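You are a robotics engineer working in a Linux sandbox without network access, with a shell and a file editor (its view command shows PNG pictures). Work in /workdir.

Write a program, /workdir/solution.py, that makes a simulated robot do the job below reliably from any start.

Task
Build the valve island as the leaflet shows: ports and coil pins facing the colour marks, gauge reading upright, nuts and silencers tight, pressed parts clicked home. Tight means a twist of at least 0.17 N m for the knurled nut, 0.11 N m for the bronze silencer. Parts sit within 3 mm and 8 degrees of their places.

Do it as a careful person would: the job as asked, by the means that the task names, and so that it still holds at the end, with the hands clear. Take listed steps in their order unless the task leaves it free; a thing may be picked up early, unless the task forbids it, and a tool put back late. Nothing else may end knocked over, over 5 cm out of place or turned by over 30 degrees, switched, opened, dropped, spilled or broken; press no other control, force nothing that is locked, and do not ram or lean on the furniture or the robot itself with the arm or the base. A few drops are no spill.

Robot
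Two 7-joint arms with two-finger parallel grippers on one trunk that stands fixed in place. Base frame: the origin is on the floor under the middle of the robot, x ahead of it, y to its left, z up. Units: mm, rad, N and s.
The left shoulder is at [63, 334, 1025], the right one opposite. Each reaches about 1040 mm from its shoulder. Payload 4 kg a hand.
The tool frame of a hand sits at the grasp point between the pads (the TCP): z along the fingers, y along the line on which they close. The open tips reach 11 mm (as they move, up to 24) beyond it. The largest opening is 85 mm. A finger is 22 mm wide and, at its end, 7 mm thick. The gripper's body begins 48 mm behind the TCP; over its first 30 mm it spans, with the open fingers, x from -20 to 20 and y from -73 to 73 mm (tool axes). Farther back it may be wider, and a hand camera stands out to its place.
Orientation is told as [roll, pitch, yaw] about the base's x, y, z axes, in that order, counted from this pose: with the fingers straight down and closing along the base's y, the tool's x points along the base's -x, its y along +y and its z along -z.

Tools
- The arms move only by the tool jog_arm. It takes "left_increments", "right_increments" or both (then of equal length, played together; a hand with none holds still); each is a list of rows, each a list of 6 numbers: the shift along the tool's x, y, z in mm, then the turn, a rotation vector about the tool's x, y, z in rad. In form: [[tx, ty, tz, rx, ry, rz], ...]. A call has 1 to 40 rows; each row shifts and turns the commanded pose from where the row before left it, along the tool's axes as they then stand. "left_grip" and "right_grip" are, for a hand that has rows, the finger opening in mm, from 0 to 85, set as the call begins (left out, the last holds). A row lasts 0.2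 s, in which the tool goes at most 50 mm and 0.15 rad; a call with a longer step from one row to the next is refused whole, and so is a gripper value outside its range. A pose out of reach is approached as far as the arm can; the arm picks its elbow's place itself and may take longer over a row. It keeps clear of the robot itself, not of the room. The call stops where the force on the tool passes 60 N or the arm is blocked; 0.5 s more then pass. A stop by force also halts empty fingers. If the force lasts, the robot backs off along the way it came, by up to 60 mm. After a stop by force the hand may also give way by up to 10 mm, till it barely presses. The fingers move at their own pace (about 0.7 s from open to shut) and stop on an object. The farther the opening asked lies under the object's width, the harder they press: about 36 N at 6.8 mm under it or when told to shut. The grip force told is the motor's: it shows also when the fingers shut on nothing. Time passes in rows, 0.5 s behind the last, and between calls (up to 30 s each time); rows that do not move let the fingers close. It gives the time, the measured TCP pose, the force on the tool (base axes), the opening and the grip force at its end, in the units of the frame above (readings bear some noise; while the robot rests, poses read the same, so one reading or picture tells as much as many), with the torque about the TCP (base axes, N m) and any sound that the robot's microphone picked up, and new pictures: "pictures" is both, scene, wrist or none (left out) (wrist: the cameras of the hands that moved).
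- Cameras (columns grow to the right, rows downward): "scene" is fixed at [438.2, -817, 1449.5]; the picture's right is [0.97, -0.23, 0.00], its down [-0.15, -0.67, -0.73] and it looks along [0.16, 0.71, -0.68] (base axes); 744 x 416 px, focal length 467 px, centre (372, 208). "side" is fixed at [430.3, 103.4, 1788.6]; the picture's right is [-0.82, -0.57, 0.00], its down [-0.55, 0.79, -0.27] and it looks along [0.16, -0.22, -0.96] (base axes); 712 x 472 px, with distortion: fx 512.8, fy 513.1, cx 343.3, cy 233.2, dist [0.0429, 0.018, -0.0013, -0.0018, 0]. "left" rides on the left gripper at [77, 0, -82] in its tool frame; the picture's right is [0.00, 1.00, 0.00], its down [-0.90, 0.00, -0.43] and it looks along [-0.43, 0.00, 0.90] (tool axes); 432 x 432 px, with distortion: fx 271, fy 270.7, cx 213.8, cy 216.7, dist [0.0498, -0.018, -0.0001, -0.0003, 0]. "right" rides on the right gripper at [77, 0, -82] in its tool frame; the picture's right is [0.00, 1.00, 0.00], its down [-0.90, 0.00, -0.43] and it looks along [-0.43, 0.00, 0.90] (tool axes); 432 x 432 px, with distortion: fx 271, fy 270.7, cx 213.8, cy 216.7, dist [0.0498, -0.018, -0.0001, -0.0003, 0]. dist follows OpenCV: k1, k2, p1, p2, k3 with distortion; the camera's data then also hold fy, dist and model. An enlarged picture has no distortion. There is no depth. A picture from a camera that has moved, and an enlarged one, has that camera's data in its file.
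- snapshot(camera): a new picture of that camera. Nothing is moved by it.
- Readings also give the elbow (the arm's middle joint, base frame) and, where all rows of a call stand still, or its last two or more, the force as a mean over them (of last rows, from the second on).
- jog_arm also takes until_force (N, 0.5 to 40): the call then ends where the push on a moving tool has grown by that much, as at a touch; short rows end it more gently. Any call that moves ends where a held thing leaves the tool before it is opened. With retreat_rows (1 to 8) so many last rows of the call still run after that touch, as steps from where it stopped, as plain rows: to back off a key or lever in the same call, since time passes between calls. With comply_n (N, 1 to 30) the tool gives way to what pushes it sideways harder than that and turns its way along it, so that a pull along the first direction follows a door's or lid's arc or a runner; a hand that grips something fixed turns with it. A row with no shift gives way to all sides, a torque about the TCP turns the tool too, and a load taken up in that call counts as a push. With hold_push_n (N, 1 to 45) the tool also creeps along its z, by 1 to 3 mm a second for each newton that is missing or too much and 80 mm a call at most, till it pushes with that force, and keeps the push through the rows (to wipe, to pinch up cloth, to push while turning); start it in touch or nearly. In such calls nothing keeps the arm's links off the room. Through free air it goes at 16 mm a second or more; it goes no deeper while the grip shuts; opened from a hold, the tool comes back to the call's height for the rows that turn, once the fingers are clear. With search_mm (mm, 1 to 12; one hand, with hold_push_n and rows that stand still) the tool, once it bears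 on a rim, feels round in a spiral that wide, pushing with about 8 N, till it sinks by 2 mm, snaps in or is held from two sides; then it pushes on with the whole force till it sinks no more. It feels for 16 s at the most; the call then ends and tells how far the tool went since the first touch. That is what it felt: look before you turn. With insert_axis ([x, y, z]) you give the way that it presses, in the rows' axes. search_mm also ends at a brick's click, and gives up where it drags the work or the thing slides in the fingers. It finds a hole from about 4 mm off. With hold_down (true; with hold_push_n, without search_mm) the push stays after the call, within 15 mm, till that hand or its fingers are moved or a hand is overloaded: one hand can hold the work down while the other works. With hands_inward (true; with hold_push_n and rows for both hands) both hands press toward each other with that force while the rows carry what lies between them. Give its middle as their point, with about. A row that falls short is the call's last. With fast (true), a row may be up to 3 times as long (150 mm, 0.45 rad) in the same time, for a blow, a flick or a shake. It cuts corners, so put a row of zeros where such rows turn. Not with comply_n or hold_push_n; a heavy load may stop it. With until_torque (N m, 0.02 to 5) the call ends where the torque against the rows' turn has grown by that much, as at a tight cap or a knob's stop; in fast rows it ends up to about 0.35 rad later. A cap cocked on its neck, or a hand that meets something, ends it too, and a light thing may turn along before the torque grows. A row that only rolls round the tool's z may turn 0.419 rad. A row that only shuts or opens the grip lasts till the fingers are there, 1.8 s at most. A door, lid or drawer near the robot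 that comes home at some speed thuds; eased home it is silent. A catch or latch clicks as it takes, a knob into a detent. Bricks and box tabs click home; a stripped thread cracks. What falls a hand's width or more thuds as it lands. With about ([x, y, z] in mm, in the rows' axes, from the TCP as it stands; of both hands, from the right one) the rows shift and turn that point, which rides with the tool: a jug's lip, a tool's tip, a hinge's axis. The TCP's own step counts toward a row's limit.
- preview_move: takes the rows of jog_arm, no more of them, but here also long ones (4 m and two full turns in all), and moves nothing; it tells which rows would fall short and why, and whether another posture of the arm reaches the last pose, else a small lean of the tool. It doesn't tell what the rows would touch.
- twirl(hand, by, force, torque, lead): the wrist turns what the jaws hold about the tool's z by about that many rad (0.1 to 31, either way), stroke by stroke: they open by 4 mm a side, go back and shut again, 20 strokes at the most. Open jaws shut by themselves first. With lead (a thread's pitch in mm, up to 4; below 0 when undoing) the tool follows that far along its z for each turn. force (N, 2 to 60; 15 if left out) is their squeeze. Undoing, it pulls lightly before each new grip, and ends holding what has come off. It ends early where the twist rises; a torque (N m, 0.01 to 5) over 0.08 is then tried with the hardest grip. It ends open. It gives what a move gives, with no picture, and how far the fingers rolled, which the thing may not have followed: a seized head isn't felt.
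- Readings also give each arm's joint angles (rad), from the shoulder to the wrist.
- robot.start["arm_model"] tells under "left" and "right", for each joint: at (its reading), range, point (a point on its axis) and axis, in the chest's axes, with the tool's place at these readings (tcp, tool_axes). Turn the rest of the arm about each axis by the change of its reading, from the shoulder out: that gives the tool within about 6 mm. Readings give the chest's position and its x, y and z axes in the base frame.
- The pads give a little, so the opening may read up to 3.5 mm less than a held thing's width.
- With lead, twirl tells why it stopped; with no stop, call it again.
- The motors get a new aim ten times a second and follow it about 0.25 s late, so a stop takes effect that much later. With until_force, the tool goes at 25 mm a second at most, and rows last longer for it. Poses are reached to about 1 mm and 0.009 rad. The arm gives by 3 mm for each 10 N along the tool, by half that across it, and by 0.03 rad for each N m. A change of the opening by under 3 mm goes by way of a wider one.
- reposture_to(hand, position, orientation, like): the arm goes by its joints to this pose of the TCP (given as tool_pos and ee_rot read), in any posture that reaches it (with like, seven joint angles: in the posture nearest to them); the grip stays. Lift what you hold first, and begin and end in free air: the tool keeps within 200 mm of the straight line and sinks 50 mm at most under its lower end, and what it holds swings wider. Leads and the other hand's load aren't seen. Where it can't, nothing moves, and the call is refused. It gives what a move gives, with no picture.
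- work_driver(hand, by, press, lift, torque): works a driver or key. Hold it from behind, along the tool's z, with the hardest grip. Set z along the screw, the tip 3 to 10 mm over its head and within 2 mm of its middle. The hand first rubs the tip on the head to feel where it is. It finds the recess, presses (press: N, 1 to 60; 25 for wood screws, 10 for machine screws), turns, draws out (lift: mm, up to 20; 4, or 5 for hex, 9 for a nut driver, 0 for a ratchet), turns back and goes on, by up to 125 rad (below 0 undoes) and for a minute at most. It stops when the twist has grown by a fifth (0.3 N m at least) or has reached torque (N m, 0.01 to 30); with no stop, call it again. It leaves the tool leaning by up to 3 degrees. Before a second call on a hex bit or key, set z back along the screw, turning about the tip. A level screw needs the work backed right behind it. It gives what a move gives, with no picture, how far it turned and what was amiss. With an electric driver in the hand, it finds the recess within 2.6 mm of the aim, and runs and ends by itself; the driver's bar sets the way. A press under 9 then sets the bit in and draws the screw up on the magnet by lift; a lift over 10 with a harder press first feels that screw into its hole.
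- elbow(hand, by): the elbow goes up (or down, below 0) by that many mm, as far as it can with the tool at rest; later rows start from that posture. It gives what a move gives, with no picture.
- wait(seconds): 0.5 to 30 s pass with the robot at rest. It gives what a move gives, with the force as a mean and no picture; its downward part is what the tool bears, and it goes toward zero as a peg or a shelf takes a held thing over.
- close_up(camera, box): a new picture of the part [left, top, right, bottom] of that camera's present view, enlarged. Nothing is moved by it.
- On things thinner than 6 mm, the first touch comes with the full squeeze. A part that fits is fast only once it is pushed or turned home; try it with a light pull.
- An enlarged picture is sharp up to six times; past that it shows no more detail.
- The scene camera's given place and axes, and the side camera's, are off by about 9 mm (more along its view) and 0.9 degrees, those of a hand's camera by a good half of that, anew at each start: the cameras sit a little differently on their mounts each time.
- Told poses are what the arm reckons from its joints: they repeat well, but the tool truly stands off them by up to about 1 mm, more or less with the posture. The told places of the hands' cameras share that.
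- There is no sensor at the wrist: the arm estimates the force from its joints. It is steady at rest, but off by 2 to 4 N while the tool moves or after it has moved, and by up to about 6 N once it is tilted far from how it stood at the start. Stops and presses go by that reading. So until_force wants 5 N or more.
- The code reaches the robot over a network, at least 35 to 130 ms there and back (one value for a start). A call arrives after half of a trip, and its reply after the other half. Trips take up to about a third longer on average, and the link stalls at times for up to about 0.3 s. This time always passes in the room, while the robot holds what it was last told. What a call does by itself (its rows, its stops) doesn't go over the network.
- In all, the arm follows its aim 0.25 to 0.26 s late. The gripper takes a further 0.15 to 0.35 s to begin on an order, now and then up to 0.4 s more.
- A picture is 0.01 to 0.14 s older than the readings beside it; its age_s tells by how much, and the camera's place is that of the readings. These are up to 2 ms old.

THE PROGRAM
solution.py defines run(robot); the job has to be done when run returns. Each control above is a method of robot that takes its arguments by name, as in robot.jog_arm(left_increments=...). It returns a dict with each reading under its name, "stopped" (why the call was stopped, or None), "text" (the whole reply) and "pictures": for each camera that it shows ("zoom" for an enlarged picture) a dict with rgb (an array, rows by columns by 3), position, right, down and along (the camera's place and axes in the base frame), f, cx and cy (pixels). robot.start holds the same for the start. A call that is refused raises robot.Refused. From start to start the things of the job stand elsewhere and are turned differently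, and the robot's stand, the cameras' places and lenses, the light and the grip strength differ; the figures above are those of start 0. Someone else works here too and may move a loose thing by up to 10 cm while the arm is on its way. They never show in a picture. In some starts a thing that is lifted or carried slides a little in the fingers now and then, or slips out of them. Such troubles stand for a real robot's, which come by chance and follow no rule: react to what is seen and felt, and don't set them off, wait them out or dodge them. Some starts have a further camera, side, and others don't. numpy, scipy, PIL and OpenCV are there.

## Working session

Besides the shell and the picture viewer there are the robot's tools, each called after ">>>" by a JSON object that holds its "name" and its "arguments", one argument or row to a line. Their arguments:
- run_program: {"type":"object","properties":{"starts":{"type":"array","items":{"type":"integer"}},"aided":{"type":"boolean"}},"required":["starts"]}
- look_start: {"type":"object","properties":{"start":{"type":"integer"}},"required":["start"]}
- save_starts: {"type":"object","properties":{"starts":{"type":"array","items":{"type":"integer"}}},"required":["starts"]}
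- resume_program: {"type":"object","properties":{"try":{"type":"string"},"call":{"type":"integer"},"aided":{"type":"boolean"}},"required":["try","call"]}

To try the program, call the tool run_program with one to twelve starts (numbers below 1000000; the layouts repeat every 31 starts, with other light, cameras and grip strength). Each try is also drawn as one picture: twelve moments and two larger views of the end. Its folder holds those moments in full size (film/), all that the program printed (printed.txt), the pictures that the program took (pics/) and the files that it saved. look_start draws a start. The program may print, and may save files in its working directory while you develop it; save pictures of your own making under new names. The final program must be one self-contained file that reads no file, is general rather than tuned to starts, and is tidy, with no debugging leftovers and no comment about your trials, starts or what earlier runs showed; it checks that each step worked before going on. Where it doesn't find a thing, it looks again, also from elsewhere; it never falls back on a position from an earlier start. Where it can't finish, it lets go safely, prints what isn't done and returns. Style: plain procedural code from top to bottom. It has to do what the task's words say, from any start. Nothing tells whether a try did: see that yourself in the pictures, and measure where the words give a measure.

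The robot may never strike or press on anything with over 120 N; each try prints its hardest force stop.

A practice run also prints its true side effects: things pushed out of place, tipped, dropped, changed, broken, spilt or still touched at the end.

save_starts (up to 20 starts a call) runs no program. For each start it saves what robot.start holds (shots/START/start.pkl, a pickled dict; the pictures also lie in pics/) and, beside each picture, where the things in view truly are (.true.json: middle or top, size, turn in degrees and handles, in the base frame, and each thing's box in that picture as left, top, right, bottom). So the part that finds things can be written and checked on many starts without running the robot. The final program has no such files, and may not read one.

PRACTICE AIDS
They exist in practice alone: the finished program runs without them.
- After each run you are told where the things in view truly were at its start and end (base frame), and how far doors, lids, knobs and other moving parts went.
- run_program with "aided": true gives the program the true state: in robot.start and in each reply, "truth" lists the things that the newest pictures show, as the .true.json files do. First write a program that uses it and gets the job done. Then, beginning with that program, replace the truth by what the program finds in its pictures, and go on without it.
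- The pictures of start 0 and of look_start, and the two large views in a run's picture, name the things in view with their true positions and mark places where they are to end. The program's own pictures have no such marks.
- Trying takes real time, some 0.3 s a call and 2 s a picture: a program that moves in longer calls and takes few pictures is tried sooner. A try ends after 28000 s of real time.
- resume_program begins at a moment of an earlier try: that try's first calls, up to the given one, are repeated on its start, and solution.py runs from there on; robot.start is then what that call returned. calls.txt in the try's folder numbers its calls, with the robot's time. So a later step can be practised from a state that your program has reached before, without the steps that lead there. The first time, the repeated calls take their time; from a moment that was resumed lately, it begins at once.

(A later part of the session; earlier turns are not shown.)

```bash
cd /workdir && cat src/50_finding.py src/70_looking.py
```

```text
# ---------------------------------------------------------------- finding the things

LEAST_SCORE = 0.22
SURE_SCORE = 0.34
DBG=0


def find_leaflet(pictures):
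    """The leaflet's pose: where its white margin stands out most from what is round it."""
    along = np.linspace(-200, 200, 21)
    rim = [[0, y, 1] for y in along] + [[0, 210 * side, z] for side in (-1, 1) for z in range(8, 70, 6)]
    inward = np.array([[0, 0, 4.0]] * len(along) + [[0, -2.5 * np.sign(y), 0] for _, y, _ in rim[len(along):]])
    best = world["bench"] @ shift(100, -52, -MANIFOLD_HEIGHT)
    for span, count in ((30.0, 10), (3.0, 3)):
        steps = np.linspace(-span, span, 2 * count + 1)
        poses = np.array([best @ shift(x, y) @ turn("z", a / 5) for x in steps for y in 1.3 * steps for a in steps])
        sheets = poses @ turn("y", LEAFLET_LEAN)
        contrast = np.zeros(len(poses))
        for picture in pictures:
            grey = picture["tones"].mean(2)
            inside, outside = (sample(grey, project(picture, (rim + side * inward) @ sheets[:, :3, :3].transpose(0, 2, 1)
                                                    + sheets[:, None, :3, 3])) for side in (1, -1))
            contrast += np.sum(np.clip(inside - outside, -1, 3) * (inside * outside > 10), 1)
        best = poses[contrast.argmax()]
    return best @ turn("y", LEAFLET_LEAN)


def fixtures():
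    return placed([MANIFOLD, BLOCK], world["bench"]) + placed([LEAFLET], world["leaflet"])


def screens_near(point, own=None):
    """What may stand between a camera and a part at this point."""
    near = [part for part in world["parts"] if part is not own and norm(part["pose"][:3, 3] - point) < 130]
    return fixtures() + [body for part in near for body in solids_of(part)[:4]]


def solids_of(part):
    return placed(SOLIDS[part["kind"]], part["pose"])


def colour_maps(picture):
    """For each colour of the parts: 1 where it shows, 0 where not, 1/2 where a fixed thing has it too."""
    bench, leaflet = world["bench"], world["leaflet"]
    fingers = silhouette(picture, picture["fingers"], 7)
    pale = silhouette(picture, fixtures() + placed([LEAFLET_FOOT], leaflet), 2)
    elsewhere = ~silhouette(picture, placed([BENCH], bench))
    elsewhere = cv2.dilate(elsewhere.astype(np.uint8), disc(5)) > 0
    printed = silhouette(picture, placed([LEAFLET_PRINT], leaflet))
    marks, rings, gaskets = (silhouette(picture, placed(solids, bench), 2) for solids in MANIFOLD_PAINTED)
    known = {"black": marks | gaskets | fingers, "blue": marks | rings}

    rgb = picture["tones"] ** 2
    bare = ~(fingers | pale | elsewhere)
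    rgb = rgb / np.median(rgb[bare] if bare.sum() > 2000 else rgb[~fingers], 0) * np.float32([0.96, 1.0, 1.06])
    hue, saturation, value = cv2.split(cv2.cvtColor(rgb, cv2.COLOR_RGB2HSV))
    bare = np.float32(bare & (saturation < 0.25) & (value > 0.7) & (value < 1.8))
    value /= (cv2.blur(value * bare, (91, 91)) + 0.02) / (cv2.blur(bare, (91, 91)) + 0.02)
    shows = {"white": (value > 1.22) & (saturation < 0.2),
             "red": (abs(wrapped(hue)) < 16) & (saturation > 0.35),
             "bronze": (hue > 18) & (hue < 40) & (saturation > 0.25),
             "yellow": (hue >= 40) & (hue < 70) & (saturation > 0.2),
             "green": (hue > 110) & (hue < 175) & (saturation > 0.27),
             "blue": (hue > 205) & (hue < 240) & (saturation > 0.35),
             "black": np.clip((0.72 - value) / 0.33, 0, 1.1) * (saturation < 0.3)}
    known["white"] = pale & ~rimmed_discs(value, picture["f"] / (picture["camera"][2, 3] - BENCH_HEIGHT - 50))
    return {colour: np.float32(mask * np.where(known.get(colour, marks) | printed | elsewhere, 0.5, 1))
            for colour, mask in shows.items()}


def rimmed_discs(value, scale):
    """Where a dark rim parts a pale disc of the dial's size from its surroundings."""
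    pale = np.uint8((value > 1.1) & (value > 0.8 * cv2.dilate(value, disc(3))))
    mask = np.zeros_like(pale)
    for contour in cv2.findContours(pale, cv2.RETR_LIST, cv2.CHAIN_APPROX_SIMPLE)[0]:
        hull = cv2.convexHull(contour)
        radius = cv2.minEnclosingCircle(hull)[1]
        if 14 < radius / scale < 24 and cv2.contourArea(hull) > 2.5 * radius ** 2:
            cv2.fillConvexPoly(mask, hull, 1)
    return cv2.dilate(mask, disc(1)) > 0


def settled(kind, pose, level):
    """The pose raised or lowered till the part rests on a level."""
    return shift(z=level - apply(pose, corners_of(SOLIDS[kind]))[:, 2].min()) @ pose


def attitudes(kind, upright, step=12):
    """The ways in which a part can stand, or else lie or lean."""
    if upright:
        tilts = [np.eye(4)]
    elif kind in ROUND:
        tilts = [turn("y", angle) for angle in ((90, 180) if kind == "nut" else (30, 60, 90, 180))]
    else:
        tilts = [turn("x", 90), turn("x", -90), turn("y", 90)] + [turn("x", 180)] * (kind in ("coil", "plate"))
    return [turn("z", heading) @ tilt for tilt in tilts
            for heading in ([0] if kind in ROUND and abs(tilt[2, 2]) > 0.99 else range(0, 360, step))]


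def stencil(window, kind, pose):
    """1 where the part shows its key colour and -1 round that, scaled so that a full match sums to 1."""
    mask = np.zeros(window["rgb"].shape[:2], np.uint8)
    for body in sorted(placed(SOLIDS[kind], pose), key=lambda body: body["corners"][:, 2].mean()):
        hull = cv2.convexHull(np.round(16 * project(window, body["corners"])).astype(np.int32))
        cv2.fillConvexPoly(mask, hull, int(body["colour"] == KEY_COLOUR[kind]), cv2.LINE_8, 4)
    ring = cv2.dilate(mask, np.ones((5, 5), np.uint8)) - mask
    return np.float32(mask / max(mask.sum(), 100) - 0.6 * ring / max(ring.sum(), 1))


def window_on(picture, point, half):
    """A square of the picture round a point, at one pixel to the mm."""
    f = apply(inv(picture["camera"]), point)[2]
    window = {"camera": picture["camera"], "f": f, "centre": np.zeros(2), "rgb": grid(half, half, 1)}
    window["centre"] = half - project(window, point)
    window["pixels"] = picture["centre"] + (window["rgb"][..., 1::-1] + half - window["centre"]) * picture["f"] / f
    return window


def read_needle(picture, pose):
    """The gauge's pose, turned about its stem as its red needle shows."""
    angles = np.radians(np.arange(360))[:, None]
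    radii = np.arange(4.0, 13.0, 0.5)
    dial = np.dstack([radii * np.cos(angles), radii * np.sin(angles), np.full((360, len(radii)), DIAL_HEIGHT)])
    redness = (sample(picture["tones"], project(picture, apply(pose, dial))) @ [1, -0.55, -0.55]).mean(1)
    redness = sum(np.roll(redness, step) * (6 - abs(step)) for step in range(-5, 6))
    return pose @ turn("z", redness.argmax() - NEEDLE_HEADING)


def may_stand_in_hole(kind, pose):
    return kind in ("silencer", "coupling", "gauge") and tilt_of(pose) < 45 and pose[2, 3] > BENCH_HEIGHT + 3


def examine(picture, maps, kind, pose, level, screens, reaches=(4.0, 2.0, 1.0)):
    """Fits a part that rests near this pose, and scores it by its edges and colour."""
    sway = 10 * (kind in ROUND and 10 < tilt_of(pose) < 80)
    sunk = may_stand_in_hole(kind, pose)
    pose, edges, share = fit_edges(picture, SOLIDS[kind], pose, screens, shift(*apply(pose, middle_of(kind))),
                                   [6, 6, 8 * sunk, sway, sway, 12], reaches)
    level = max(pose[2, 3], BENCH_HEIGHT + 4) if sunk else level
    if kind in ROUND:
        heading = np.degrees(np.arctan2(pose[1, 2], pose[0, 2])) if abs(pose[2, 2]) < 0.999 else 0
        pose = shift(*pose[:3, 3]) @ turn("z", heading) @ turn("y", tilt_of(pose))
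    pose = settled(kind, pose, level)
    if kind == "gauge":
        pose = read_needle(picture, pose)
    window = window_on(picture, apply(pose, middle_of(kind)), 45)
    colour = float(np.sum(stencil(window, kind, pose) * sample(maps[KEY_COLOUR[kind]], window["pixels"])))
    return {"kind": kind, "pose": pose, "level": level, "score": edges * max(colour, 0), "share": share,
            "range": window["f"], "fitted": False, "edges": edges, "dbg": (edges, colour)}


def guesses_for(picture, maps, kind, pixel, level, upright):
    """Poses of a part that match the patch of colour at a pixel, the best first."""
    point = on_level(picture, pixel, level + (middle_of(kind)[2] if upright else 15))
    half = 42 if kind == "plate" or "valve" in kind else 28
    small, large = window_on(picture, point, half), window_on(picture, point, half + 24)
    patch = sample(maps[KEY_COLOUR[kind]], large["pixels"])
    guesses = []
    for attitude in attitudes(kind, upright):
        pose = settled(kind, attitude, level)
        middle = apply(pose, middle_of(kind))
        pose = shift(*on_level(picture, pixel, middle[2]) - middle) @ pose
        middle = apply(pose, middle_of(kind))
        _, score, _, corner = cv2.minMaxLoc(cv2.matchTemplate(patch, stencil(small, kind, pose), cv2.TM_CCORR))
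        guesses.append((score, shift(*on_level(large, project(small, middle) + corner, middle[2]) - middle) @ pose))
    guesses.sort(key=lambda guess: -guess[0])
    return [pose for score, pose in guesses[:12 if upright else 40] if score > max(0.35, 0.75 * guesses[0][0])]


def identify(picture, maps, kinds, pixel, upright):
    """The part that best explains a patch of colour."""
    levels = [BENCH_HEIGHT]
    for body in fixtures()[:2]:
        top = body["corners"][:, 2].max()
        if (body["normals"][:4] @ on_level(picture, pixel, top + 15) < body["offsets"][:4]).all():
            levels.append(top)
    screens = picture["fingers"] + screens_near(on_level(picture, pixel, BENCH_HEIGHT))
    rough = [examine(picture, maps, kind, pose, level, screens, (3.0,)) for kind in kinds for level in levels
             for pose in guesses_for(picture, maps, kind, pixel, level, upright)]
    rough = sorted((part for part in rough if part["share"] > 0.5), key=lambda part: -part["score"])
    found = [examine(picture, maps, part["kind"], part["pose"], part["level"], screens) for part in rough[:4]]
    found = [part for part in found if upright or tilt_of(part["pose"]) > 12]
    return max(found, key=lambda part: part["score"], default={"score": 0.0})


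def worth(part):
    """How far a sighting can be trusted."""
    return part["score"] * part["share"] / np.sqrt(part["range"])


def take_stock(picture, thorough=True):
    """Brings the list of loose parts up to date with what a picture shows."""
    maps = colour_maps(picture)
    doubted = []
    for part in [part for part in world["parts"] if not part["fitted"]]:
        screens = picture["fingers"] + screens_near(part["pose"][:3, 3], part)
        if outline(picture, SOLIDS[part["kind"]], part["pose"], screens)[2] > 0.75 * part["share"]:
            seen = examine(picture, maps, part["kind"], part["pose"], part["level"], screens)
            if seen["score"] > SURE_SCORE and seen["edges"] > 0.5:
                if worth(seen) > 0.9 * worth(part) or norm(centre_of(seen) - centre_of(part)) > 4:
                    part.update(seen)
            elif seen["edges"] < 0.5 and (seen["range"] < 1.3 * part["range"] or seen["score"] < 0.3 * LEAST_SCORE):
                forget(part)
                doubted += [max(part, seen, key=worth)] * (seen["score"] > LEAST_SCORE or seen["edges"] > 0.4)
    add_new_parts(picture, maps, thorough)
    for part in doubted:
        rivals = [other for other in world["parts"] if norm(centre_of(part) - centre_of(other)) < 20]
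        if all(worth(part) > worth(other) for other in rivals):
            for other in rivals:
                forget(other)
            world["parts"].append(part)
    for kind in SOLIDS:
        ranked = sorted(parts_of(kind), key=lambda part: -part["score"])
        for part in ranked[COUNT[kind]:]:
            if part["score"] < SURE_SCORE:
                forget(part)


def parts_of(kind):
    return [part for part in world["parts"] if part["kind"] == kind]


def add_new_parts(picture, maps, thorough):
    """Explains the patches of colour that no known part accounts for."""
    explained = silhouette(picture, [body for part in world["parts"] for body in solids_of(part)], 4)
    border = np.pad(np.zeros(np.subtract(explained.shape, 24), bool), 12, constant_values=True)
    blind = silhouette(picture, picture["fingers"], 10) | border
    blur = 4 * picture["f"] / (picture["camera"][2, 3] - BENCH_HEIGHT)
    for colour in maps:
        kinds = [kind for kind in SOLIDS if KEY_COLOUR[kind] == colour]
        fresh = maps[colour] ** 2 * ~explained
        seeds = (cv2.GaussianBlur(fresh, (0, 0), blur) - 0.6 * cv2.blur(fresh, (int(14 * blur),) * 2)) * ~blind
        while seeds.max() > 0.35:
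            maps[colour][explained] = np.minimum(maps[colour][explained], 0.25)
            pixel = cv2.minMaxLoc(seeds)[3]
            cv2.circle(seeds, pixel, int(5 * blur), 0, -1)
            part = identify(picture, maps, kinds, pixel, True)
            if thorough and part["score"] < 0.45:
                lacking = [kind for kind in kinds
                           if sum(other["score"] > SURE_SCORE for other in parts_of(kind)) < COUNT[kind]]
                lying = identify(picture, maps, lacking, pixel, False)
                part = lying if lying["score"] > 1.15 * part["score"] else part
            if DBG: print('   seed', colour, pixel, part["score"] and (part["kind"], round(part["score"], 2), np.round(part["dbg"], 2), round(part["share"], 2), round(tilt_of(part["pose"]))))
            if part["score"] > LEAST_SCORE:
                world["parts"].append(part)
                explained |= silhouette(picture, solids_of(part), 4)
                seeds[explained] = 0


def centre_of(part):
    return apply(part["pose"], middle_of(part["kind"]))


def forget(part):
    world["parts"] = [other for other in world["parts"] if other is not part]
# ---------------------------------------------------------------- looking round

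def travel(hand, pose, opening=None, load=None):
    """Takes the hand over everything on the bench to a pose, where it is to have an opening."""
    width = min(float(reading(hand, "width")), 85)
    narrow, wide = sorted((width, width if opening is None else opening))
    if wide - narrow < 5 or np.isfinite(crowding(np.array([tool_pose(hand), pose]), round(wide))).all():
        return move(hand, *route(hand, tool_pose(hand), pose, wide, load), grip=opening)
    set_fingers(hand, narrow)
    there = move(hand, *route(hand, tool_pose(hand), pose, narrow))
    if there and opening > narrow:
        set_fingers(hand, opening)
    return there


def park(hand):
    """Takes a hand to its rest and unwinds its arm there. Tells whether anything had to move."""
    rest = rest_pose(hand)
    away = error_to(hand, rest)[0] > 20
    if away:
        (travel if "terrain" in world else move)(hand, rest)
    wound = abs(reading(hand, "joint angles") - REST_JOINTS).max() > 0.25
    if wound:
        command("reposture_to", hand=hand, position=rest[:3, 3].tolist(), like=REST_JOINTS,
                orientation=Rotation.from_matrix((rest @ turn("y", 180))[:3, :3]).as_euler("xyz").tolist())
    return away or wound


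def make_room_for(hand):
    """Parks the other hand, and this one too if its arm has drifted into a cramped posture."""
    park(HANDS[hand == HANDS[0]])
    joints = reading(hand, "joint angles")
    if joints[1] < 0.2 or joints[5] < 0 or abs(joints[2] - REST_JOINTS[2]) > 0.9:
        park(hand)


def can_reach(hand, poses):
    """Whether the empty hand can go through the poses, if need be from its rest."""
    return in_reach(hand, poses) or (park(hand) and in_reach(hand, poses))


def find_manifold():
    """The manifold's rough pose, looked for from one place after another."""
    for hand, x, y in (("left", 660, -40), ("right", 660, -40), ("left", 560, 100), ("right", 560, -150)):
        make_room_for(hand)
        move(hand, viewpoint([x, y, BENCH_HEIGHT + MANIFOLD_HEIGHT], 330, -20 * SIDE[hand]), grip=85)
        score, pose = spot_manifold(photograph(hand))
        if score > 0.4:
            return pose
    raise RuntimeError("the manifold was not found")


def calibrate(hand, manifold):
    """Finds how the hand's camera sits on its mount. Gives the manifold's pose as this arm reckons it."""
    make_room_for(hand)
    side, pictures = SIDE[hand], []
    for farther in (0, 30):
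        for y, distance, heading, lean in ((-50, 200, -20, 27), (40, 180, -65, 30), (0, 270, -35, 35),
                                           (30, 220, -20, 50), (50, 190, 25, 40), (110, 200, -5, 27)):
            move(hand, viewpoint(apply(manifold, [0, y * side, 0]), distance + farther, heading * side, lean), grip=85)
            pictures.append(photograph(hand))
        error, pose, misfit = solve_mount(pictures, manifold)
        if misfit < 0.7:
            world["mount error"][hand] = error
            return pose
    raise RuntimeError(f"the {hand} hand's camera could not make out the manifold")


def survey_views(hand, variant=0):
    """Pictures of the hand's half of the bench. Each variant looks from other places."""
    make_room_for(hand)
    dx, dy, heading = ((0, 0, 0), (45, -75, 0), (-10, 60, -30))[variant % 3]
    pictures = []
    for x, y in ((30, 120), (-210, 120), (-210, 390), (30, 390)):
        point = apply(world["manifold"][hand], [x + dx, (y + dy) * SIDE[hand] - 40, -MANIFOLD_HEIGHT])
        views = [viewpoint(point, 310, heading * SIDE[hand], lean) for lean in (CAMERA_LEAN, 33, 40)]
        view = next((view for view in views if np.isfinite(strain(hand, view, 0))), views[0])
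        if "terrain" in world:
            travel(hand, view, 85)
        else:
            move(hand, view, grip=85)
        pictures.append(photograph(hand))
    return pictures


def read_survey(pictures):
    """Takes stock of the standing parts first, and looks for lying ones while any are lacking."""
    for picture in pictures:
        take_stock(picture, thorough=False)
    for picture in pictures:
        if any(len(parts_of(kind)) < COUNT[kind] for kind in SOLIDS):
            take_stock(picture)
    map_terrain()


def get_bearings():
    """Finds the manifold, the leaflet and the loose parts."""
    for hand in HANDS:
        park(hand)
    manifold, pictures = find_manifold(), []
    for hand in HANDS:
        manifold = world["manifold"][hand] = calibrate(hand, manifold)
        pictures += survey_views(hand)
    world["bench"] = twist(np.mean([untwist(pose) for pose in world["manifold"].values()], 0))
    world["leaflet"] = find_leaflet(pictures)
    read_survey(pictures)
    for kind in SOLIDS:
        if world["searches"] < 2 and len(parts_of(kind)) < COUNT[kind]:
            search_bench(kind)


def search_bench(kind):
    """Looks the bench over anew, from other places than before, till all parts of a kind are known."""
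    world["searches"] += 1
    map_terrain()
    for hand in sorted(HANDS, key=lambda hand: -error_to(hand, rest_pose(hand))[0]):
        if len(parts_of(kind)) < COUNT[kind]:
            read_survey(survey_views(hand, world["searches"]))


def look_at(hand, point, heading, distance=200.0, radius=None, own=None):
    """Brings the camera to where it has a clear view of a point, and takes a picture."""
    make_room_for(hand)
    map_terrain()
    choices = [(turned, lean, farther) for turned in range(-180, 180, 15) for lean in (10, 20, 30, 40, 50)
               for farther in (0, 50, 100)]
    views = np.array([viewpoint(point, distance + farther, heading + turned, lean) for turned, lean, farther in choices])
    costs = np.array([abs(turned) / 25 + abs(lean - 27) / 12 + farther / 40 for turned, lean, farther in choices])
    costs += 0.5 * strain(hand, views, 0) + 3 * crowding(shift(z=-15) @ views, 85)
    screens = screens_near(point, own)
    targets = point + np.array([[9, 9, 3], [9, -9, 3], [-9, 9, 3], [-9, -9, 3]])
    for index in np.flatnonzero(np.isfinite(costs)):
        costs[index] += 2 * hidden(targets, (views[index] @ CAMERA_MOUNT)[:3, 3], screens).sum()
    for index in np.argsort(costs)[:8]:
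        if np.isfinite(costs[index]) and can_reach(hand, [views[index]]):
            travel(hand, views[index], 85)
            break
    return photograph(hand) if radius is None else photograph(hand, point, radius)
```

```bash
cd /workdir && cat src/60_planning.py
```

```text
# ---------------------------------------------------------------- room to move

MAP_CORNER = np.array([250.0, -800.0])
MAP_SIZE = (850, 1500)                      # cells of 1 mm
MARGINS = (1, 2, 4, 7, 11, 16)


def draw_heights(heights, solids):
    """Raises a map of heights to the tops of the solids."""
    for body in solids:
        low = np.clip(np.floor(body["corners"][:, :2].min(0) - MAP_CORNER), 0, MAP_SIZE).astype(int)
        high = np.clip(np.ceil(body["corners"][:, :2].max(0) - MAP_CORNER) + 1, 0, MAP_SIZE).astype(int)
        cells = np.dstack(np.mgrid[low[0]:high[0], low[1]:high[1]]) + MAP_CORNER
        upward = body["normals"][:, 2] + 1e-6
        levels = (body["offsets"] - cells @ body["normals"][:, :2].T) / upward
        top, bottom = levels[..., upward > 0].min(2), levels[..., upward < 0].max(2)
        patch = heights[low[0]:high[0], low[1]:high[1]]
        patch[:] = np.maximum(patch, np.where(top > bottom, top, 0))
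    return heights


def map_terrain(without=None, parts=None):
    """Maps how high things stand on the bench, once for each margin round them."""
    if "fixed heights" not in world:
        fixed = fixtures() + placed(SCREW_TABS + [WALL], world["bench"]) + placed([LEAFLET_FOOT], world["leaflet"])
        world["fixed heights"] = draw_heights(np.full(MAP_SIZE, BENCH_HEIGHT, np.float32), fixed)
    parts = [part for part in world["parts"] if part is not without] if parts is None else parts
    heights = draw_heights(world["fixed heights"].copy(), [body for part in parts for body in solids_of(part)])
    layers = []
    for before, margin in zip((0,) + MARGINS, MARGINS):
        heights = cv2.dilate(heights, disc(margin - before))
        layers.append(heights + 1 + 0.4 * margin)
    world["terrain"] = np.array(layers)


def skin(solids, spacing):
    """Points all over bodies that have four corners below and four above."""
    points = []
    for body in solids:
        cube = body["corners"][[0, 1, 3, 2, 4, 5, 7, 6]].reshape(2, 2, 2, 3)
        for axis in range(3):
            first, last = np.moveaxis(cube, axis, 0)
            count = int(np.ceil(norm(last - first, axis=-1).max() / spacing)) + 1
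            cube = np.linspace(first, last, count, axis=axis)
        outer = np.pad(np.zeros(np.subtract(cube.shape[:3], 2), bool), 1, constant_values=True)
        points.append(cube[outer])
    return np.vstack(points)


@lru_cache(maxsize=None)
def hand_cloud(opening):
    """Points on the hand in the tool's frame, each with the least margin that it has to keep."""
    fingers = finger_solids(opening)
    half = len(fingers) // 2
    groups = [skin(fingers[:2] + fingers[half:half + 2], 6), skin(fingers[2:half] + fingers[half + 2:], 10),
              np.vstack([skin(HAND_BOXES, 18), HAND_RINGS])]
    return np.vstack(groups), np.repeat([0, 1, 3], [len(group) for group in groups])


def depth_in_terrain(poses, points, layers):
    """How deep the deepest of the points lies in the terrain, for each pose."""
    spots = points @ poses[:, :3, :3].transpose(0, 2, 1) + poses[:, None, :3, 3]
    cells = np.clip(spots[..., :2] - MAP_CORNER + 0.5, 0, np.subtract(MAP_SIZE, 1)).astype(int)
    return (world["terrain"][layers, cells[..., 0], cells[..., 1]] - spots[..., 2]).max(1)


def crowding(poses, opening):
    """A cost for how little room the hand has at each pose; infinite where it has none."""
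    points, layers = hand_cloud(opening)
    costs = np.full(len(poses), np.inf)
    left = np.flatnonzero(depth_in_terrain(poses, points[::9], layers[::9]) < 0)
    for extra, cost in enumerate((5.0, 1.5, 0.0)):
        left = left[depth_in_terrain(poses[left], points, layers + extra) < 0]
        costs[left] = cost
    return costs


def strain(hand, poses, rise=70.0):
    """A cost for how awkward each pose is to reach and to rise from; infinite where out of reach."""
    stretch = np.maximum(*(norm(wrist(poses) + [0, 0, z] - shoulder(hand), axis=-1) for z in (0, rise)))
    turned = abs(wrist_turn(hand, poses))
    crossed = np.maximum(-SIDE[hand] * wrist(poses)[..., 1], 0)
    costs = (np.maximum(stretch - 620, 0) / 60) ** 2 + (turned / 110) ** 4 + (crossed / 120) ** 2
    return np.where((stretch > 300) & (stretch < 712) & (turned < 160) & (crossed < 200), costs, np.inf)


def route(hand, start, end, opening, load=None):
    """Poses that lead the hand, and the points of its load, from start to end over all that is between."""
    points = hand_cloud(round(opening))[0]
    points = points if load is None else np.vstack([points, load])
    front = world["bench"][0, 3] - 40
    options = []
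    for stops in ([start, end], [start, *(shift(min(front - pose[0, 3], 0)) @ pose for pose in (start, end)), end]):
        path = np.array(path_through(hand, stops, 10.0, 0.08))
        ends = np.minimum(*(norm(path[:, :2, 3] - pose[:2, 3], axis=1) + 60 * norm(path[:, :3, :3] - pose[:3, :3], axis=(1, 2))
                            for pose in (start, end)))
        layers = np.clip(ends // 8, 0, 4).astype(int)[:, None]
        height = np.max(path[:, 2, 3] + depth_in_terrain(path, points, layers)) + 15
        raised = [shift(z=max(height - pose[2, 3], 0)) @ pose for pose in stops]
        options.append((max(height, min(start[2, 3], end[2, 3])) + 40 * len(stops), raised + [end]))
    return min(options, key=lambda option: option[0])[1]


def in_reach(hand, poses):
    """Asks the robot whether the tool can go through the poses."""
    for mm in (60.0, 120.0, 250.0, 500.0):
        rows = rows_through(hand, poses, mm, mm / 300)
        if len(rows) <= 40:
            break
    try:
        return "every row is in reach" in command("preview_move", **{hand + "_increments": rows})["text"]
    except world["robot"].Refused:
        return False


# ---------------------------------------------------------------- grasps

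def grasps_at(floor, tip_z, headings, width, cost, leans=range(-50, 61, 10)):
    """Ways to hold a part over a spot of the floor that it rests on, each with a cost.

    'floor' and the tool's poses are in the part's frame; 'tip_z' is the fingertips' height over that floor.
    """
    grasps = []
    for heading in headings:
        axes = floor @ turn("z", heading)
        for lean in leans:
            best = float(np.clip(lean / 5, -5, 5))
            z = max(tip_z, 2.8 + 11 * abs(np.sin(np.radians(lean))))
            for ahead in sorted({best, -1.5 * np.sign(lean), 8.0 * np.sign(lean + 1)}):
                grasps.append({"tool": axes @ aimed([ahead, 0, z], 0, lean) @ shift(z=-fingertip(width)),
                               "axes": axes, "width": width, "firm": cost < 4,
                               "cost": cost + ((lean - 15) / 28) ** 2 + abs(ahead - best) / 4})
    return grasps


def beside(z, radius, side=180):
    """The floor under a part that lies on its side, with the heading 'side' of its own frame pointing up."""
    return turn("z", side) @ shift(z=z) @ turn("y", 90) @ shift(z=-radius)


def overhead(z):
    """The floor under a part that stands on its head."""
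    return shift(z=z) @ turn("x", 180)


def symmetries(kind):
    """The turns that leave a part as it was."""
    step = {"nut": 10, "silencer": 10, "coupling": 10, "plate": 180}.get(kind, 360)
    return np.array([turn("z", angle) for angle in range(0, 360, step)])


def stances(kind, pose, wanted=True, wider=0.0, sweep=0):
    """For each hand and wanted grasp of a part at a pose: the least cost, the tool's pose and the opening.

    The fingers open by 'wider' more than usual, and the hand keeps room to turn by 'sweep' degrees.
    """
    grasps = GRASPS[kind]
    tools = pose @ symmetries(kind)[None] @ np.array([grasp["tool"] for grasp in grasps])[:, None]
    widths = np.array([grasp["width"] for grasp in grasps])
    strains = np.array([strain(hand, tools) for hand in HANDS])
    usable = np.isfinite(strains).any(0) & (tools[..., 2, 2] < -0.45) & (abs(tools[..., 2, 1]) < 0.6)
    usable &= np.reshape(wanted, (-1, 1))
    room, openings = np.full(usable.shape, np.inf), np.zeros(usable.shape)
    for width in np.unique(widths):
        chosen = usable & (widths == width)[:, None]
        if chosen.any():
            chosen[chosen] = np.isfinite(crowding(tools[chosen], width + 2))
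            choices = np.minimum(width + wider + np.array(list(GAPS)), 85)
            costs = np.full((len(choices), chosen.sum()), np.inf)
            for row, opening, cost in zip(costs, choices, GAPS.values()):
                tight = costs.min(0) > cost
                row[tight] = cost + crowding(tools[chosen][tight] @ shift(z=fingertip(width) - fingertip(opening)), opening)
            room[chosen], openings[chosen] = costs.min(0), choices[costs.argmin(0)]
    costs = np.max([np.roll(strains + room, step, 2) for step in range(sweep // 10 + 1)], 0)
    rows, best = np.arange(len(grasps)), costs.argmin(2)
    return {"cost": costs.min(2), "tool": tools[rows, best], "opening": openings[rows, best]}


def leg_costs(kind, first, second):
    return first["cost"] + second["cost"] + second["beyond"] + [grasp["cost"] for grasp in GRASPS[kind]]


def free_spots():
    """The roomiest places in front of the manifold: to the left, in the middle and to the right."""
    taken = world["terrain"][0] > BENCH_HEIGHT + 3
    x, y = np.mgrid[:MAP_SIZE[0], :MAP_SIZE[1]] + MAP_CORNER[:, None, None]
    taken |= x < world["bench"][0, 3] - 240
    room = np.minimum(cv2.distanceTransform(np.uint8(~taken), cv2.DIST_L2, 3), 75)
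    spots = []
    for middle in (220, 0, -220):
        cell = np.argmax(room - 0.12 * np.hypot(x - 520, 0.7 * (y - middle)) - 1000 * (room < 48))
        spots.append((x.flat[cell], y.flat[cell]))
    return spots


def possible(stops):
    """Which grasps either hand can take at one of the stops."""
    return np.isfinite([stop["cost"] for stop in stops]).any((0, 1))


def add_stopovers(kind, upright, sources, targets):
    """Adds places on the bench from where a part can be taken anew, each with the cost of what follows."""
    rests = [rest for rest in attitudes(kind, upright, 30 if upright else 60) if upright or abs(rest[2, 2]) < 0.1]
    if kind == "gauge" and upright:
        rests = [turn("z", heading) for heading in range(0, 360, 60)]
    wanted = possible(sources + targets)
    for spot in free_spots():
        for rest in rests:
            pose = settled(kind, shift(*spot) @ rest @ shift(*-middle_of(kind)), BENCH_HEIGHT)
            stop = stances(kind, pose, wanted)
            stop["beyond"] = REGRASP_COST + min(leg_costs(kind, stop, target).min() for target in targets)
            targets.append(stop)


def best_legs(kind, sources, targets, direct):
    costs = np.array([[leg_costs(kind, source, target) for target in targets] for source in sources])
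    if not direct:
        costs[:, 0] = np.inf
    order = np.argsort(costs, axis=None)[:60]
    return [{"cost": costs[s, t, h, g], "hand": HANDS[h], "grasp": GRASPS[kind][g], "last": t == 0,
             "from": sources[s]["tool"][h, g], "opening": sources[s]["opening"][h, g],
             "to": targets[t]["tool"][h, g], "release": targets[t]["opening"][h, g]}
            for s, t, h, g in zip(*np.unravel_index(order, costs.shape)) if np.isfinite(costs[s, t, h, g])]


def plan_legs(part, goal, thorough=True, direct=True):
    """Ways to carry a part to its goal, or else to where it can be taken anew; the best first."""
    kind = part["kind"]
    direct = direct and not (kind == "gauge" and tilt_of(part["pose"]) > 45)
    map_terrain(part)
    sources = [stances(kind, part["pose"])]
    firm = [grasp["firm"] for grasp in GRASPS[kind]]
    targets = [{**stances(kind, goal, firm, sweep=FIRST_TURN * (kind in THREADS)), "beyond": 0.0}]
    legs = best_legs(kind, sources, targets, direct)
    if not thorough or (legs and legs[0]["cost"] < REGRASP_COST + 2):
        return legs
    if sources[0]["cost"].min() > 5:
        # Fingers that close on a part somewhat askew square it up.
        middle = centre_of(part)
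        for skew in (-30, -15, 15, 30):
            askew = shift(*middle) @ turn("z", skew) @ shift(*-middle) @ part["pose"]
            source = stances(kind, askew, wider=0.55 * abs(skew))
            sources.append({**source, "cost": source["cost"] + abs(skew) / 4})
    for upright in (True, False):
        if possible(sources).any() and (upright or not legs):
            add_stopovers(kind, upright, sources, targets)
            legs = best_legs(kind, sources, targets, direct)
    return legs


def plan_nudges(part):
    """Ways to push a part that can't be gripped to where it can, with shut fingers; the best first."""
    corners, middle = corners_of(solids_of(part)), centre_of(part)
    choices = [(turn("z", toward) @ turn("y", lean) @ turn("z", square - toward), lean, aside)
               for lean in (0, 10, 20, 30, 45) for toward in range(0, 360 if lean else 1, 30)
               for square in (0, 90, 180, 270) for aside in (0, -6, 6, -11, 11)]
    nudges = []
    for heading in range(0, 360, 15):
        frame = shift(*middle[:2], part["level"]) @ turn("z", heading + heading_of(world["bench"] @ FINGERS_DOWN))
        behind = apply(inv(frame), corners)[:, 0].min() - 14
        nudges.append({"way": frame[:3, 0], "tools": np.array([
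            frame @ shift(behind, aside, 4 + lean / 5) @ attitude @ FINGERS_DOWN @ shift(z=-fingertip(0))
            for attitude, lean, aside in choices])})
    map_terrain()
    for nudge in nudges:
        nudge["costs"] = crowding(nudge["tools"], 0) + [lean / 20 + abs(aside) / 3 for _, lean, aside in choices]
    map_terrain(part)
    plans = []
    for nudge in nudges:
        fits = np.isfinite(nudge["costs"])
        tools, costs = nudge["tools"][fits], nudge["costs"][fits]
        costs = np.array([costs + strain(hand, tools) for hand in HANDS])
        for length in range(20, 301, 20):
            push = shift(*length * nudge["way"])
            if not np.isfinite(costs).any() or depth_in_terrain((shift(z=7) @ push)[None], 0.7 * corners + 0.3 * middle, 0) > 0:
                break
            room = crowding(push @ tools, 0)
            costs = np.maximum(costs, [room + strain(hand, push @ tools) for hand in HANDS])
            after = stances(part["kind"], push @ part["pose"])["cost"].min()
            h, index = np.unravel_index(costs.argmin(), costs.shape)
            plans.append({"cost": costs.min() + after + length / 30, "hand": HANDS[h], "from": tools[index],
                          "to": shift(*5 * nudge["way"]) @ push @ tools[index], "push": push})
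            if after < 3:
                break
    return sorted((plan for plan in plans if np.isfinite(plan["cost"])), key=lambda plan: plan["cost"])


GAPS = {14.0: 0.0, 9.0: 0.7, 5.0: 2.5}        # how much wider than the part the fingers open, and the cost
REGRASP_COST = 6.0
EITHER_WAY = (0, 180)
CROSSWISE = (90, 270)
ALL_ROUND = range(0, 360, 15)
FEW_LEANS = (-20, 0, 20, 40)
VALVE_GRASPS = (grasps_at(shift(-3), 8, EITHER_WAY, 30, 0)
                + grasps_at(shift(8), 40, ALL_ROUND, 9, 3)
                + grasps_at(shift(-4.6), 10, CROSSWISE, 69, 5)
                + grasps_at(shift(-17) @ beside(14, 15, 90), 8, CROSSWISE, 29, 5, FEW_LEANS)
                + grasps_at(shift(-17) @ beside(14, 15, 270), 8, CROSSWISE, 29, 5, FEW_LEANS)
                + grasps_at(beside(14, 30), 35, EITHER_WAY, 30, 5, FEW_LEANS))
GRASPS = {
    **{colour + " valve": VALVE_GRASPS for colour in VALVE_COLOURS},
    "plate": (grasps_at(shift(), 3, [0], 30, 0)
              + grasps_at(shift(), 3, [90], 60, 1)
              + grasps_at(shift(y=4), 13, [90], 60, 4, (20, 24, 30))
              + grasps_at(beside(8, 15, 90), 12, CROSSWISE, 16, 4, FEW_LEANS)
              + grasps_at(overhead(16), 3, [90], 60, 4)),
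    "coil": (grasps_at(shift(-1), 10, EITHER_WAY, 22, 0)
             + grasps_at(shift(-1), 21, EITHER_WAY, 22, 3)
             + grasps_at(shift(-7), 6, CROSSWISE, 38, 6)
             + grasps_at(shift(-2) @ beside(15, 11, 90), 6, CROSSWISE, 30, 4)
             + grasps_at(shift(-2) @ beside(15, 11, 270), 6, CROSSWISE, 30, 4)
             + grasps_at(beside(15, 12), 10, EITHER_WAY, 22, 4, FEW_LEANS)
             + grasps_at(overhead(30), 10, EITHER_WAY, 22, 4)),
    "nut": (grasps_at(shift(), 3, [0], 24, 0)
            + grasps_at(shift(), 8.5, [0], 24, 2.5, range(-25, 31, 5))
            + grasps_at(shift(2), 14, [0], 24, 4, (20, 22, 24, 27, 30))
            + grasps_at(beside(9, 12), 6, EITHER_WAY, 24, 4, FEW_LEANS)
            + grasps_at(overhead(15), 3, [0], 24, 4)),
    "silencer": (grasps_at(shift(), 21, [0], 20, 0)
                 + grasps_at(shift(), 35, [0], 19, 4)
                 + grasps_at(beside(29, 10), 6, EITHER_WAY, 20, 3, FEW_LEANS)
                 + grasps_at(beside(21.6, 10), 4, CROSSWISE, 43, 4, [0])),
    "coupling": (grasps_at(shift(), 27, [0], 23, 0)
                 + grasps_at(shift(), 37, [0], 23, 3)
                 + grasps_at(beside(35, 11.5), 7, EITHER_WAY, 23, 3, FEW_LEANS)
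                 + grasps_at(beside(26, 11.5), 5, CROSSWISE, 52, 4, [0])),
    "gauge": (grasps_at(shift(), 24, ALL_ROUND, 39.4, 0)
              + grasps_at(beside(31, 19.7), 12, EITHER_WAY, 39.4, 4, FEW_LEANS)
              + grasps_at(overhead(40), 3, ALL_ROUND, 39.4, 4, (-50, 50, 60))),
}
```

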